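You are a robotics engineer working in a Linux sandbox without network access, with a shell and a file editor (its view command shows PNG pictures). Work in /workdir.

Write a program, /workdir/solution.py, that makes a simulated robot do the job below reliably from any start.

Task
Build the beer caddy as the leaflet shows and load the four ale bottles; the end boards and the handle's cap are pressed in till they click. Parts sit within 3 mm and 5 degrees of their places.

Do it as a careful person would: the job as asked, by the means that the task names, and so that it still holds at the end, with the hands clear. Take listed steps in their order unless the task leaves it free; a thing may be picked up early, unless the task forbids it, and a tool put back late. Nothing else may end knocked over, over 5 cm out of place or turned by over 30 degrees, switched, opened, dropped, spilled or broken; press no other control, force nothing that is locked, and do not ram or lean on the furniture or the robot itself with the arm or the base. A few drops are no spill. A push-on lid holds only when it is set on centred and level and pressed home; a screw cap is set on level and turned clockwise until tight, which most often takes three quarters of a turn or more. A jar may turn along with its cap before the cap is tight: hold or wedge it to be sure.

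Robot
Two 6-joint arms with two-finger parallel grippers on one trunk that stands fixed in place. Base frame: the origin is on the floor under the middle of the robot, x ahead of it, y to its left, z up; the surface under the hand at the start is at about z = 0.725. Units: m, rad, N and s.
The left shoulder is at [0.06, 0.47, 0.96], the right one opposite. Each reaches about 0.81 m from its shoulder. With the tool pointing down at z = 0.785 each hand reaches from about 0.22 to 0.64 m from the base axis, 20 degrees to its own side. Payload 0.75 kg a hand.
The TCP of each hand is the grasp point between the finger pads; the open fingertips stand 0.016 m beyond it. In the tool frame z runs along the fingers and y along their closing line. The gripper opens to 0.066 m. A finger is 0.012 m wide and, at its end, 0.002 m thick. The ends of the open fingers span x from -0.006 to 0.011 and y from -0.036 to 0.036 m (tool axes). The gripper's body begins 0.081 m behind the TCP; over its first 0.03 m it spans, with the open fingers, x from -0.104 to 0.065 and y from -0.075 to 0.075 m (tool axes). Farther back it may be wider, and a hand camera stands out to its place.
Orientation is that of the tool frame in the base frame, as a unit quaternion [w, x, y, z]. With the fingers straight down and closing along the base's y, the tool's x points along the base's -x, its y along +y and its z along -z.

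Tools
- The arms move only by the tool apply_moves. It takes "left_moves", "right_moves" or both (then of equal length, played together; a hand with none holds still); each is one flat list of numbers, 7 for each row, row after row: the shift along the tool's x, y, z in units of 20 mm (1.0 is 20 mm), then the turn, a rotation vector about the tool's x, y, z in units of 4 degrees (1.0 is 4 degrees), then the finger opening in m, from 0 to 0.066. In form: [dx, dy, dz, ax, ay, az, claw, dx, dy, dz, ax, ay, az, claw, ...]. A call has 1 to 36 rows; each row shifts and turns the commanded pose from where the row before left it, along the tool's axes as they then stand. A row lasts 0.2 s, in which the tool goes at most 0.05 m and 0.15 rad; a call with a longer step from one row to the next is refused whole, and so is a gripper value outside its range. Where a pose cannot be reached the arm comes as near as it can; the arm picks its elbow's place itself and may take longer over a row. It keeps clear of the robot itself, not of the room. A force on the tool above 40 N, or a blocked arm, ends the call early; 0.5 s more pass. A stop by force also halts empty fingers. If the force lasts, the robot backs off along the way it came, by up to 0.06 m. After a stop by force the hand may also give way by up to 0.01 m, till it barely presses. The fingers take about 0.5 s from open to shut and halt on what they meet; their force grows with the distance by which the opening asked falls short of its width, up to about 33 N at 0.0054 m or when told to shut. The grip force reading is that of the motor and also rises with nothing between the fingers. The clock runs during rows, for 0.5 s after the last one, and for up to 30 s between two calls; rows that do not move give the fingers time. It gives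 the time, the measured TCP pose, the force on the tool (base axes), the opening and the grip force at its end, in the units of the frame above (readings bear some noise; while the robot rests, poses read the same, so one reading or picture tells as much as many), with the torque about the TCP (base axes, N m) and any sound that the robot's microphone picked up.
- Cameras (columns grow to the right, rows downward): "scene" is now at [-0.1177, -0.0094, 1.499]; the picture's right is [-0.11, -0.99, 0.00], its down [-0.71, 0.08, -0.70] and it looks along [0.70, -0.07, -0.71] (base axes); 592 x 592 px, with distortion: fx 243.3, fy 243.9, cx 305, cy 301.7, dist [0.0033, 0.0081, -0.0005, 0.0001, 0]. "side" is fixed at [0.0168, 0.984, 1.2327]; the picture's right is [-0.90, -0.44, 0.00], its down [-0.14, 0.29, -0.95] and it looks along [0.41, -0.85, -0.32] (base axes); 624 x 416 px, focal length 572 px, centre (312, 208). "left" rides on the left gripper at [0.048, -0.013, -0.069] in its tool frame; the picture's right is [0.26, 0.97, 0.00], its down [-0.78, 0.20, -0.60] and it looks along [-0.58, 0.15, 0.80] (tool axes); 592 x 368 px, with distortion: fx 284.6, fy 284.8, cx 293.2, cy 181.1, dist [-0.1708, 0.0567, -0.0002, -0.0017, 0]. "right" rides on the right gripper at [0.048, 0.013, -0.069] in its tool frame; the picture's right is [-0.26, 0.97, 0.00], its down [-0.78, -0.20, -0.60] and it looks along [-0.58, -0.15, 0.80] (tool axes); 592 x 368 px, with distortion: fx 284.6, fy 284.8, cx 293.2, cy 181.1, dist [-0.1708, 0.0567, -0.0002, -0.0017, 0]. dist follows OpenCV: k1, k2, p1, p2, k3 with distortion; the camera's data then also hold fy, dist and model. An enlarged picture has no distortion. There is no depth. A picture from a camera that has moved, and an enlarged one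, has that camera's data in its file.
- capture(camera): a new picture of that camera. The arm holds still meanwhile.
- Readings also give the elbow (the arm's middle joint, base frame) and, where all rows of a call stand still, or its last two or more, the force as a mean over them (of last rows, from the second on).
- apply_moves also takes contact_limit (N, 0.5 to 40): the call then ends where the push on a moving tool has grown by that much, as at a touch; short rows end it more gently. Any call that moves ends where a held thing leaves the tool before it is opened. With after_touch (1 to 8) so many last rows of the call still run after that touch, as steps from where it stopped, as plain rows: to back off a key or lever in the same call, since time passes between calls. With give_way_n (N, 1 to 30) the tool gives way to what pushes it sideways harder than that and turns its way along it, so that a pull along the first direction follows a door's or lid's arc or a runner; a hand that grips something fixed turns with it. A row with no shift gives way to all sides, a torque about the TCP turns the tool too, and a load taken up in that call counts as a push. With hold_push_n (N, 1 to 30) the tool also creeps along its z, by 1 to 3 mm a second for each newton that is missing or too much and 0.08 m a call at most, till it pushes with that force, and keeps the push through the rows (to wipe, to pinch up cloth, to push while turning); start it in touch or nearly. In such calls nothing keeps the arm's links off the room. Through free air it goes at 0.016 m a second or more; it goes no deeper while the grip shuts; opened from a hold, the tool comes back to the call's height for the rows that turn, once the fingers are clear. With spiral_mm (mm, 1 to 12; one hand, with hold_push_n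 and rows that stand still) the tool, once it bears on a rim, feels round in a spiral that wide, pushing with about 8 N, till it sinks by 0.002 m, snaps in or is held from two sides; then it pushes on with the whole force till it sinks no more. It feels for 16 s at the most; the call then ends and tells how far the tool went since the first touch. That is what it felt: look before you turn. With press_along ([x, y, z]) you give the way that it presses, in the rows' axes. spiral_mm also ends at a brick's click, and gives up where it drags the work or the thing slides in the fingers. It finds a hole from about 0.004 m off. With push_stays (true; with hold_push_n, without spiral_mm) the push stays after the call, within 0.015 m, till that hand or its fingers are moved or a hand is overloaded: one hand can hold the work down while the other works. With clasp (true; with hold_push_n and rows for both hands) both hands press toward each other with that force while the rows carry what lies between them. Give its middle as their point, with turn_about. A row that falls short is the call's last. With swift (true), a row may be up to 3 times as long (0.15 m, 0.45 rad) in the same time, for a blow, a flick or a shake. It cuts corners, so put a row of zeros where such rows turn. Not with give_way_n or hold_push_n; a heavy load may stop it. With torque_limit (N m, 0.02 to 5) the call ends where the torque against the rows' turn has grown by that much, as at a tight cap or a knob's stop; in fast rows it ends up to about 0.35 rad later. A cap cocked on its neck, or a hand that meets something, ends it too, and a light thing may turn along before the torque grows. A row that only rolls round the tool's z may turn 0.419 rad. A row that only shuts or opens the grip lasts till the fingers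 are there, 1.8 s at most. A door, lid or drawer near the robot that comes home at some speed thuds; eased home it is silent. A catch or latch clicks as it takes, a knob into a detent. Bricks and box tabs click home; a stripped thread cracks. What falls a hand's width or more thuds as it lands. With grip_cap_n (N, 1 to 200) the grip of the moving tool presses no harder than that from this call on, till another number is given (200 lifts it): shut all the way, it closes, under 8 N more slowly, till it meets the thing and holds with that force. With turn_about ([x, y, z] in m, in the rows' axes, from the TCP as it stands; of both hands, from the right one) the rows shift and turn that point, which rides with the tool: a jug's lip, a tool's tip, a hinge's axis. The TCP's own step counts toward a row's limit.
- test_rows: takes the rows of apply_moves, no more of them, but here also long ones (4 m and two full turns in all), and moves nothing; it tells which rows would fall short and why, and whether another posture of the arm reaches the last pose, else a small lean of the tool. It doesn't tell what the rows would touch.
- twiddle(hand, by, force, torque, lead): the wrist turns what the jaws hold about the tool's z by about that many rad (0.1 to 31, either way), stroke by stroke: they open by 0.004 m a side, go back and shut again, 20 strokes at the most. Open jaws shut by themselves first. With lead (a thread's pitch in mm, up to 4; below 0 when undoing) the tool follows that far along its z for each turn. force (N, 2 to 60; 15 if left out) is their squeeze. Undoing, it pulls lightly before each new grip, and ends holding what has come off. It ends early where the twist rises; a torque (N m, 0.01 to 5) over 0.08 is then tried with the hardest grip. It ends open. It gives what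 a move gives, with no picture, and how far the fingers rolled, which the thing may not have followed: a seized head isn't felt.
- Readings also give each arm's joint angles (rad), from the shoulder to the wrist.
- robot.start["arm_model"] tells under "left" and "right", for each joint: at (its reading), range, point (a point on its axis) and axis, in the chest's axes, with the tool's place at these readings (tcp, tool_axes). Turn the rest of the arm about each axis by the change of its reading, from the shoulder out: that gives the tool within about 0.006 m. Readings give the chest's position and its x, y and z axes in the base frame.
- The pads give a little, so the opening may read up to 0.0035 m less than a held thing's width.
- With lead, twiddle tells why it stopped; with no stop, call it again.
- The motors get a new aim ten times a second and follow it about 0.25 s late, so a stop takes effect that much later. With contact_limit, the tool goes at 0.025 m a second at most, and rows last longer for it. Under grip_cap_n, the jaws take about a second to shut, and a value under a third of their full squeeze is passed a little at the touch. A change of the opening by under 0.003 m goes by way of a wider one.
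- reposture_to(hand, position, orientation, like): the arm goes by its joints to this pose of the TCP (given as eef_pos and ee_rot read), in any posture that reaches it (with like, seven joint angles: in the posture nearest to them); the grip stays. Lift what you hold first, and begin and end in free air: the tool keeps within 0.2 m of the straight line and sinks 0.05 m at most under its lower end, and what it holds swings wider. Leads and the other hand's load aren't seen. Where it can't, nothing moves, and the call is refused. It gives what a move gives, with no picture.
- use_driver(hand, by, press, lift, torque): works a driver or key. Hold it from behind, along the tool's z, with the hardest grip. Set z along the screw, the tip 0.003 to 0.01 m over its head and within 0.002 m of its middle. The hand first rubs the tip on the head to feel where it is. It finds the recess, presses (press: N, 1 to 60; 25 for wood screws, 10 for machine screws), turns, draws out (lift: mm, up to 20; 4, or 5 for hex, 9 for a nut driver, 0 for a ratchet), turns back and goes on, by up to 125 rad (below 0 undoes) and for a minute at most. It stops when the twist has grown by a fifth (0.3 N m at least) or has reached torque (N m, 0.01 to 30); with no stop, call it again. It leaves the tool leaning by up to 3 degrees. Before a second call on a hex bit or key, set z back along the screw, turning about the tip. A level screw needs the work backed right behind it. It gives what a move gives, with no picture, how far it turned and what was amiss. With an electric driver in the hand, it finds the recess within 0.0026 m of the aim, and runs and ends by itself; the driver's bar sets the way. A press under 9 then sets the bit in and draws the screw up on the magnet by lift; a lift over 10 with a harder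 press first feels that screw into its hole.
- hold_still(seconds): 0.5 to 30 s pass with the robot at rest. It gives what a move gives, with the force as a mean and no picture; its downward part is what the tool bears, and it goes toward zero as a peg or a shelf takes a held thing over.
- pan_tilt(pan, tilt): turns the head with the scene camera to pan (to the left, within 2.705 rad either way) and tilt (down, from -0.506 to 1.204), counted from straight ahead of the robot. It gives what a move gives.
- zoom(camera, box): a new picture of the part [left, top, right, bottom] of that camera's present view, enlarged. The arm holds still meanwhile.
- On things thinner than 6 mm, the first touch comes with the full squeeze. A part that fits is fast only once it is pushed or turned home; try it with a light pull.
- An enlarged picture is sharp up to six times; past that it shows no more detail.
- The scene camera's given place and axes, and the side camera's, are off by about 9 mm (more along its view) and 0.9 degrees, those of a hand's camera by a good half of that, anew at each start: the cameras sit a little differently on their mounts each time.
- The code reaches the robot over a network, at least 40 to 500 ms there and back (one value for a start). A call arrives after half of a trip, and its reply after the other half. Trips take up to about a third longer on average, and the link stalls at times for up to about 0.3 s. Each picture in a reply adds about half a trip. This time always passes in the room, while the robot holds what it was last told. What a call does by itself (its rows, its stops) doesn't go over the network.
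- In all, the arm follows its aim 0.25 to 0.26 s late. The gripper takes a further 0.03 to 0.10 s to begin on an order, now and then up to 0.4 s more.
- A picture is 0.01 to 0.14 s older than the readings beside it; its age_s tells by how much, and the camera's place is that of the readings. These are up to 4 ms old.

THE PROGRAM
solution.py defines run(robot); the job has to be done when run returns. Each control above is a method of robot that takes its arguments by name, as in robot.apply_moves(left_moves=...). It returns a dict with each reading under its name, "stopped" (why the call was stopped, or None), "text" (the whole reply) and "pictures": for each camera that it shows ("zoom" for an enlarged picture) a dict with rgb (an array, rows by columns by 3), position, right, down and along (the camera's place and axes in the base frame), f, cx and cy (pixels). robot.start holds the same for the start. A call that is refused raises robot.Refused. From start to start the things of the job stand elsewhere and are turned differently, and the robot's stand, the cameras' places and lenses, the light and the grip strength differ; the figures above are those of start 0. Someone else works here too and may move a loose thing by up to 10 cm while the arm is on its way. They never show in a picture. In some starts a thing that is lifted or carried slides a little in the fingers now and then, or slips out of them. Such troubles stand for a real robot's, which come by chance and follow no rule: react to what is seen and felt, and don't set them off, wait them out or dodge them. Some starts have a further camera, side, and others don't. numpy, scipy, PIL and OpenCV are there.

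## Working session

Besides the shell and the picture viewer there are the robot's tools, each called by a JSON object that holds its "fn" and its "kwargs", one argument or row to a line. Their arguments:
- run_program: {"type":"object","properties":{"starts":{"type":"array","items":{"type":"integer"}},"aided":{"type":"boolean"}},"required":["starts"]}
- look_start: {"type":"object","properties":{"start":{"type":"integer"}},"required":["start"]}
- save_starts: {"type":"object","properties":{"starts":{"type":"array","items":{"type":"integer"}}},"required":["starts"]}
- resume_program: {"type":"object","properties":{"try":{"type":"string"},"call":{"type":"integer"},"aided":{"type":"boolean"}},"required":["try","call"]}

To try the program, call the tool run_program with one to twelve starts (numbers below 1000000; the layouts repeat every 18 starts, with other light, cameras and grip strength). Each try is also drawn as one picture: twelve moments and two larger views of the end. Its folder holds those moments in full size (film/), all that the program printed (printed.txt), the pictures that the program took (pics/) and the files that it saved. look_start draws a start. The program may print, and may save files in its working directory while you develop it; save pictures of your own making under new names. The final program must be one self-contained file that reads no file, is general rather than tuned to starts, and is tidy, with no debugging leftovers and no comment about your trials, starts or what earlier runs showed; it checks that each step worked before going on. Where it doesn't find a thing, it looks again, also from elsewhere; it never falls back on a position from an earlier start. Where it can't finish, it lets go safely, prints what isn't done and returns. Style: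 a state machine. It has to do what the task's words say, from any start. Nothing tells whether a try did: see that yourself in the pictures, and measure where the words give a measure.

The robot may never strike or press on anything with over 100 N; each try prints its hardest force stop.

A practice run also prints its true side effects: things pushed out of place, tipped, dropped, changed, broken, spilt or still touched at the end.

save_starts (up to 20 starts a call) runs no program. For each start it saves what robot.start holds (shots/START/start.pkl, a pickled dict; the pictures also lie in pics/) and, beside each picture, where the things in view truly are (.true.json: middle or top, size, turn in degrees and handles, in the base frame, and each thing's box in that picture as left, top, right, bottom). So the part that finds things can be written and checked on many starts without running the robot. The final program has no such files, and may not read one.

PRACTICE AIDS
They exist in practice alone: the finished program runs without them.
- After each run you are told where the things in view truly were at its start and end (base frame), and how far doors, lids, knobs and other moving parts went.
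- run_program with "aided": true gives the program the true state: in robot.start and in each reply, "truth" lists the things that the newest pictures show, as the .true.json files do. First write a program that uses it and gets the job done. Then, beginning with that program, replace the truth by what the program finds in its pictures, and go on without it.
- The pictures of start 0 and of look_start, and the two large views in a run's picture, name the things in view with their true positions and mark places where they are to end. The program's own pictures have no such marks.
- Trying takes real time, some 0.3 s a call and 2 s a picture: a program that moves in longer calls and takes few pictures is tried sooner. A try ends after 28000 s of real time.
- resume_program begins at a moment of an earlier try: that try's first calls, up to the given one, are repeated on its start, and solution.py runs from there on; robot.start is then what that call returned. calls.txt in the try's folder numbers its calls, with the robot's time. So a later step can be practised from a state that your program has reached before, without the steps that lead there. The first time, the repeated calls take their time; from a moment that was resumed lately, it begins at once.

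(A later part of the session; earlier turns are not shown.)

View /workdir/runs/061_start187/film.png

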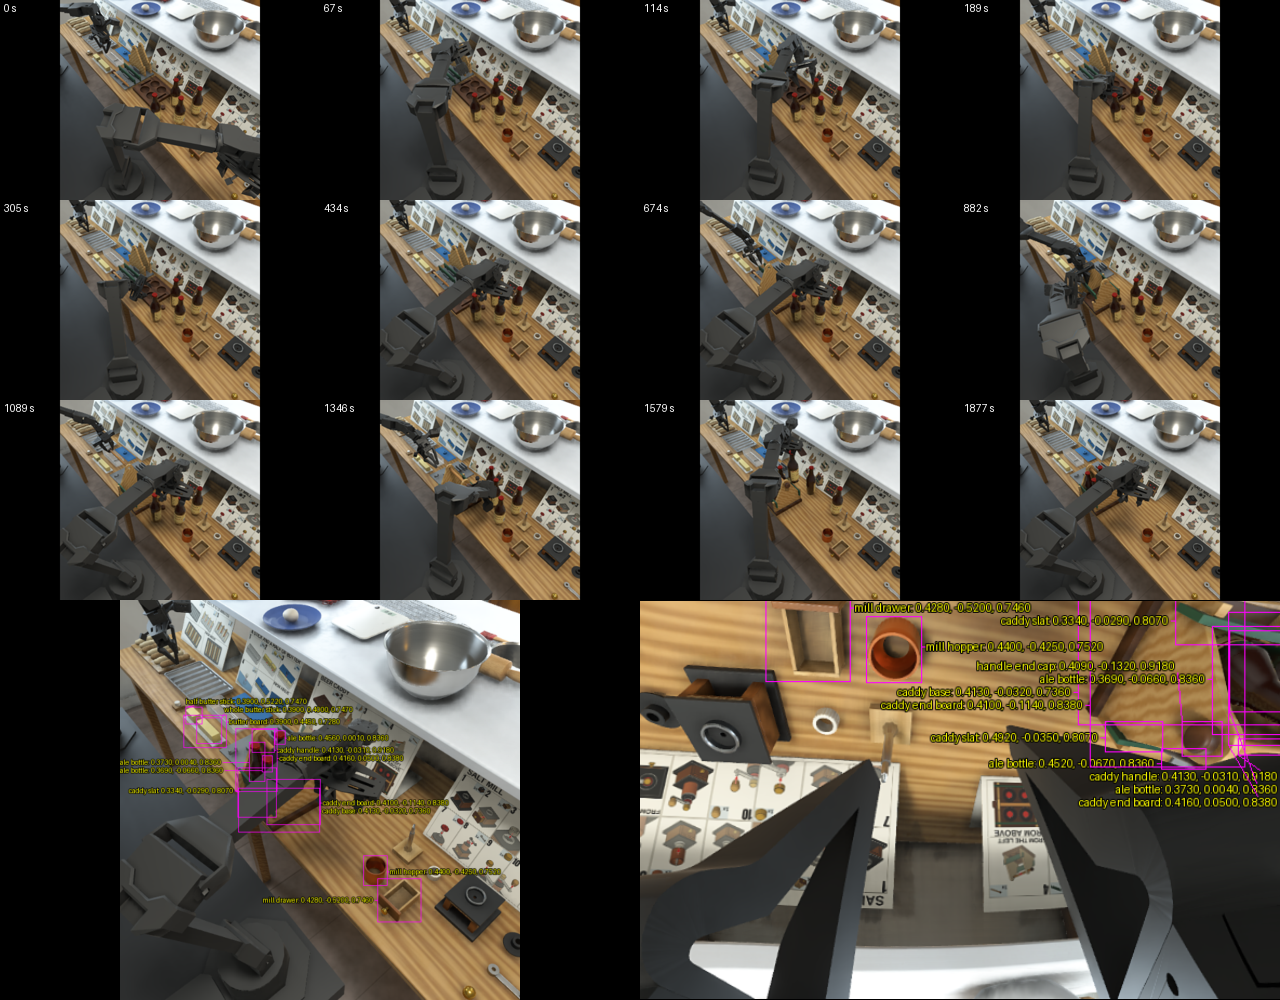

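View /workdir/runs/061_start188/film.png

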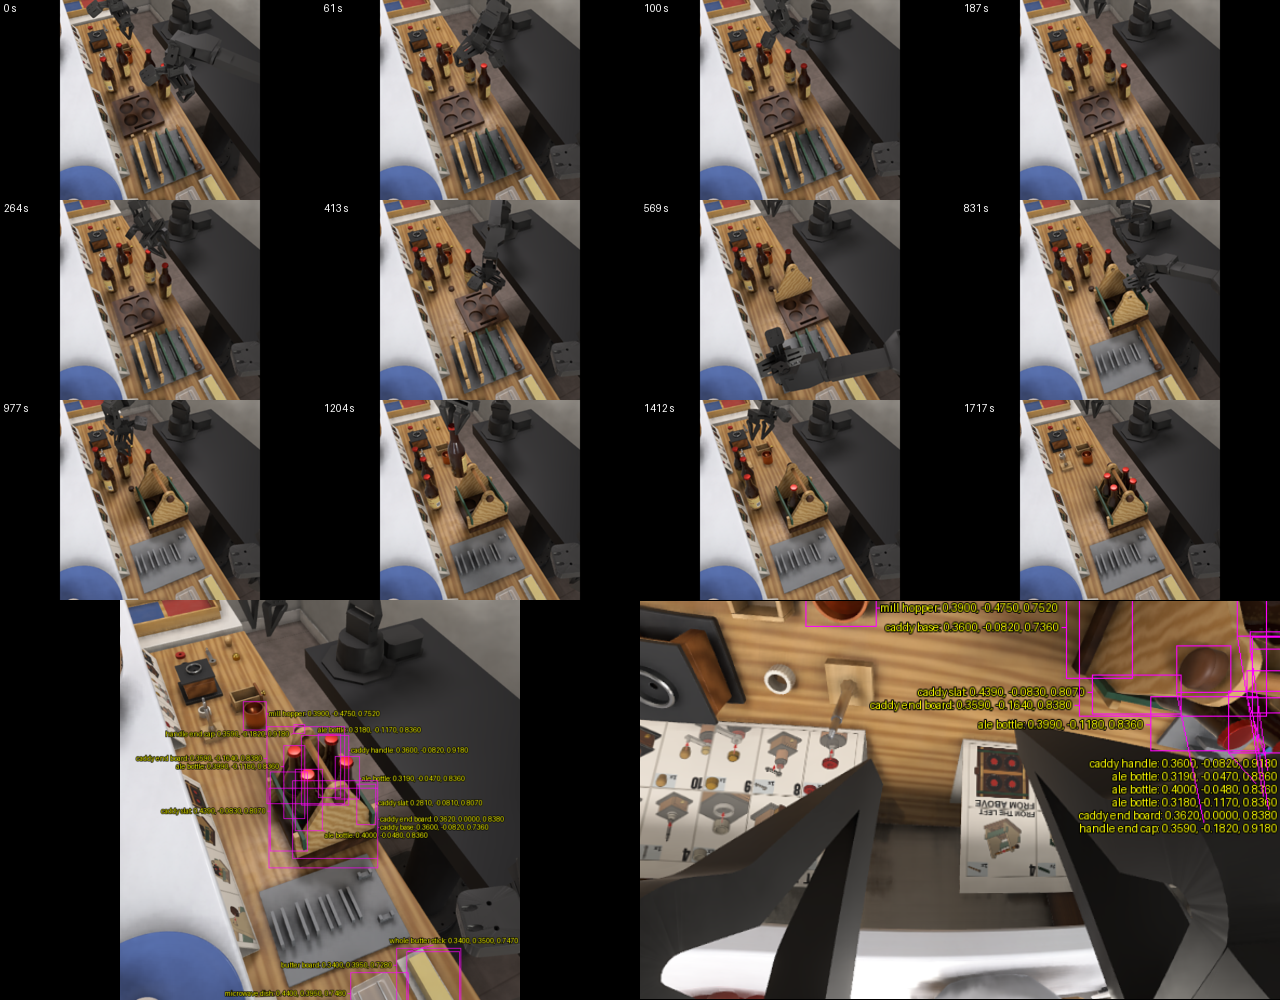

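View /workdir/runs/061_start189/film.png

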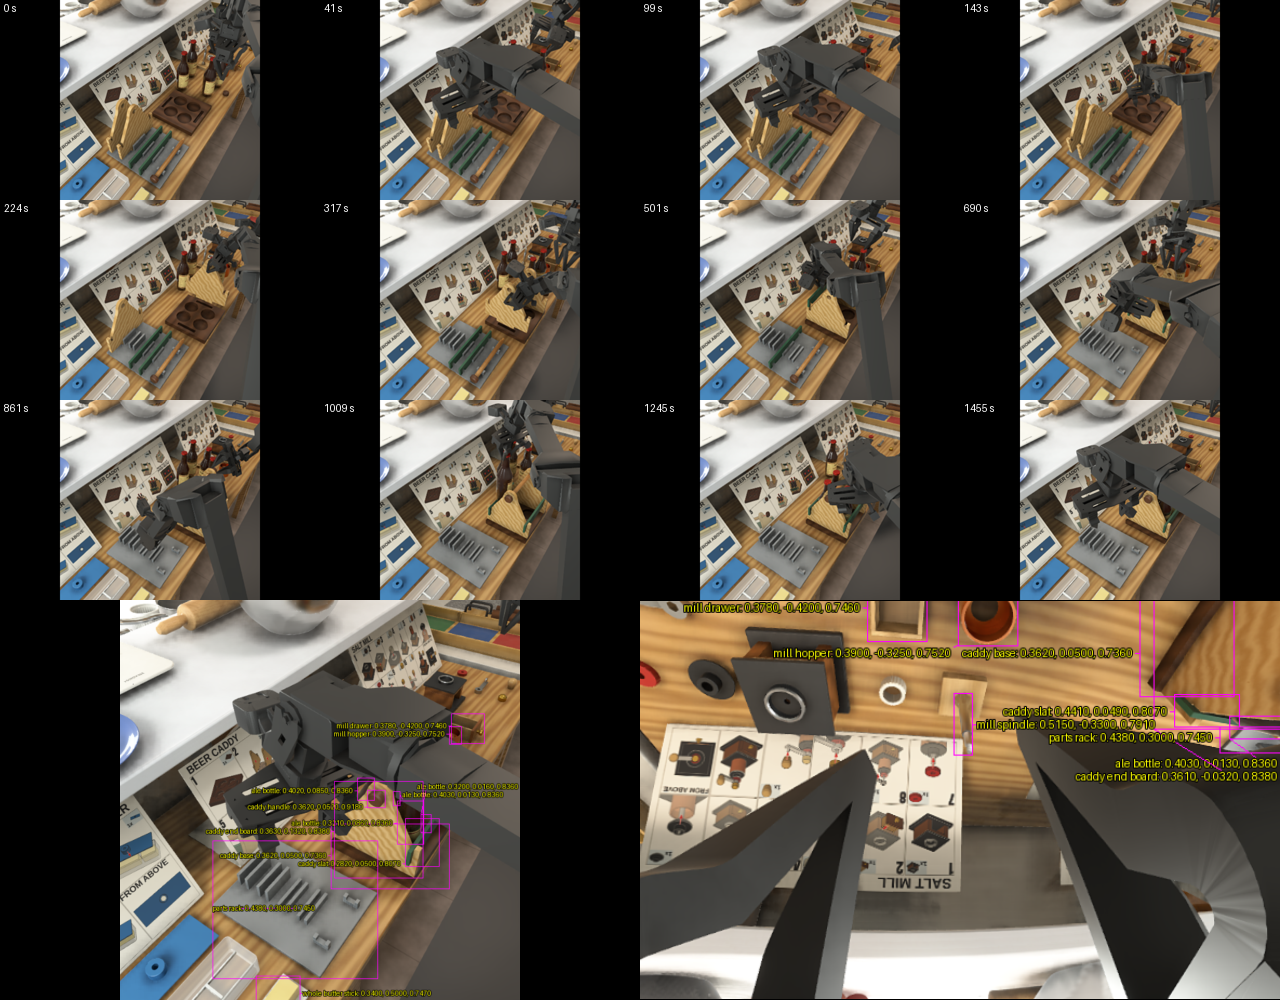

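View /workdir/runs/061_start184/film.png

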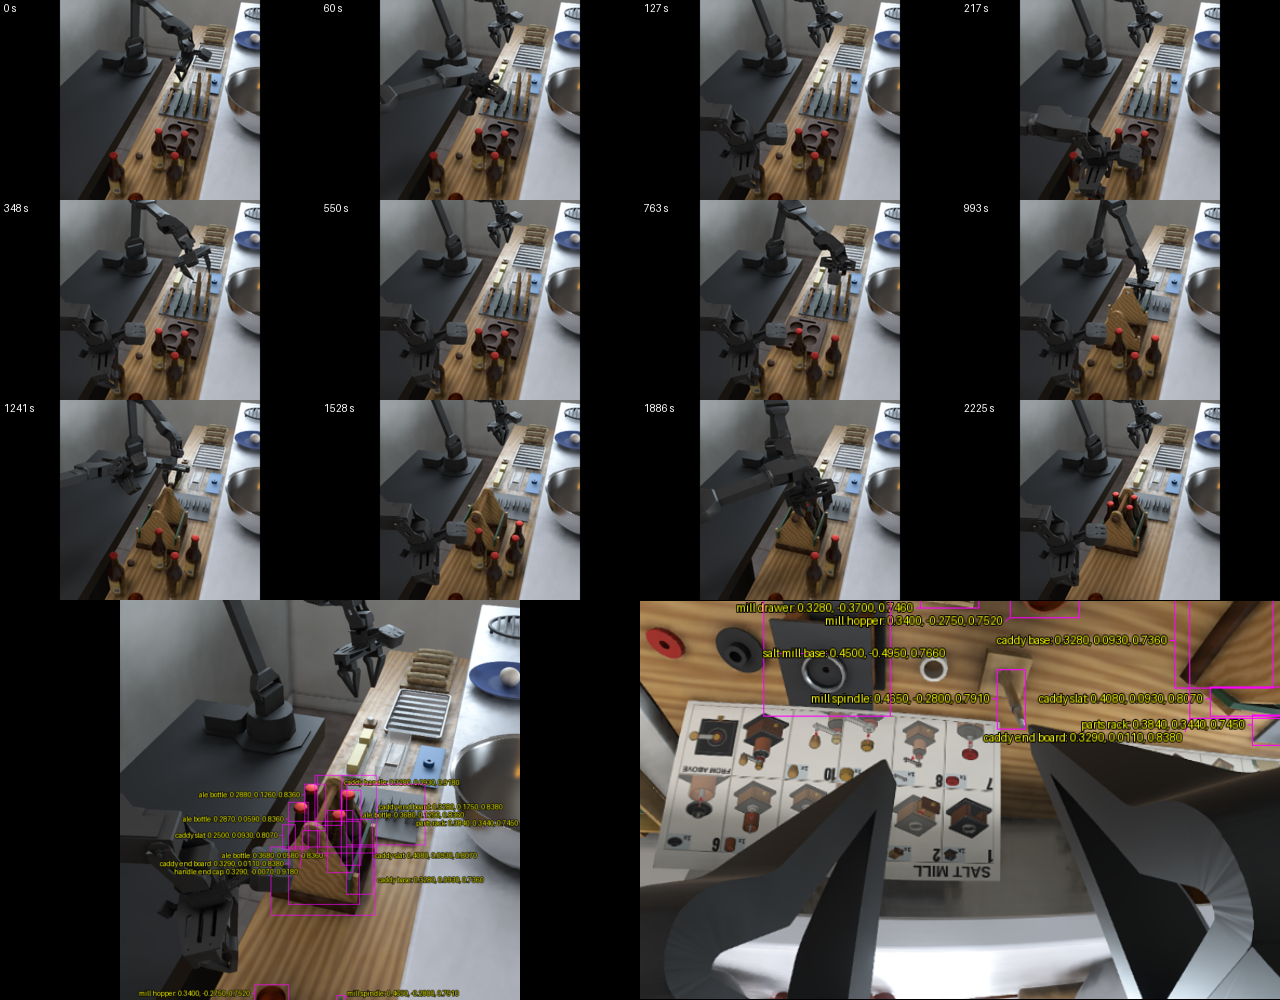

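```bash
cd /workdir; cmp solution.py runs/061_start184/solution.py && echo "same as tried"; grep -n -i "click\|thud" solution.py | cut -c1-170; echo; grep -n "bottle" solution.py | grep -n "41\|35" | cut -c1-170; echo; grep -n -i "truth\|pickle\|debug\|TODO\|trial\|start [0-9]\|open(" solution.py | cut -c1-150; grep -n "print(" solution.py | cut -c1-150; awk 'length>120' solution.py | wc -l; python3 -m pyflakes solution.py 2>&1 | head; wc -l solution.py
```

```text
same as tried
1234:        self.clicks = self.pops = self.squeeze = 0
1268:            self.clicks += str(reply.get("heard")).count("snap")
1913:    TOLERANCE, PLAY, CLICKS, FORCES = 3 * MM, 1, False, (5, 8, 11, 15, 20)
1920:        self.origin, self.stowage, self.clicks, self.begun = part.world(), None, scene.clicks, False
2168:    def has_clicked(self):
2169:        return self.CLICKS and self.scene.clicks > self.clicks
2171:    def press(self, clicks):
2172:        """Presses harder and harder till there have been more than so many clicks."""
2174:            if self.scene.clicks == clicks:
2179:        self.press(self.clicks)
2180:        if not self.has_clicked():
2181:            raise Setback(f"the {self.part.name} didn't click")
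2253:                and self.has_clicked() == self.CLICKS)
2284:    PLAY, CLICKS, RIM = 0.3, True, 13 * MM
2400:    TOLERANCE, CLICKS, FORCES, TIP = 6 * MM, True, (5, 8, 10.5, 13), 13 * MM
2632:        """All that was clicked in, if one joint has popped open and hasn't clicked since."""
2633:        joints = [transfer for transfer in self.finished.values() if transfer.CLICKS]
2634:        return joints if self.scene.clicks - self.scene.pops < len(joints) else []
2734:        self.transfer.press(self.scene.clicks)
2755:            if transfer.has_clicked():
2774:            if transfer.has_clicked():

2:335:def bottle_shape():
20:2485:    ("the back left bottle", "bottle", BottleFitting, shift((0.041, 0.035, 0.008))),
21:2486:    ("the back right bottle", "bottle", BottleFitting, shift((0.041, -0.035, 0.008))),
22:2487:    ("the front left bottle", "bottle", BottleFitting, shift((-0.041, 0.035, 0.008))),
23:2488:    ("the front right bottle", "bottle", BottleFitting, shift((-0.041, -0.035, 0.008))),
28:2638:        half = (0.15, 0.165) if name == "bottle" else (0.135, 0.15)

2518:            print(f"{self.state.name}: {trouble}")
2743:        print("Not done: a joint popped open." if self.doubtful_joints() else "The caddy is built and loaded.")
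2781:        print("Not done:", ", ".join(title for title, *_ in LEAFLET if title not in self.finished))
0
python3.13: No module named pyflakes
2788 solution.py
```

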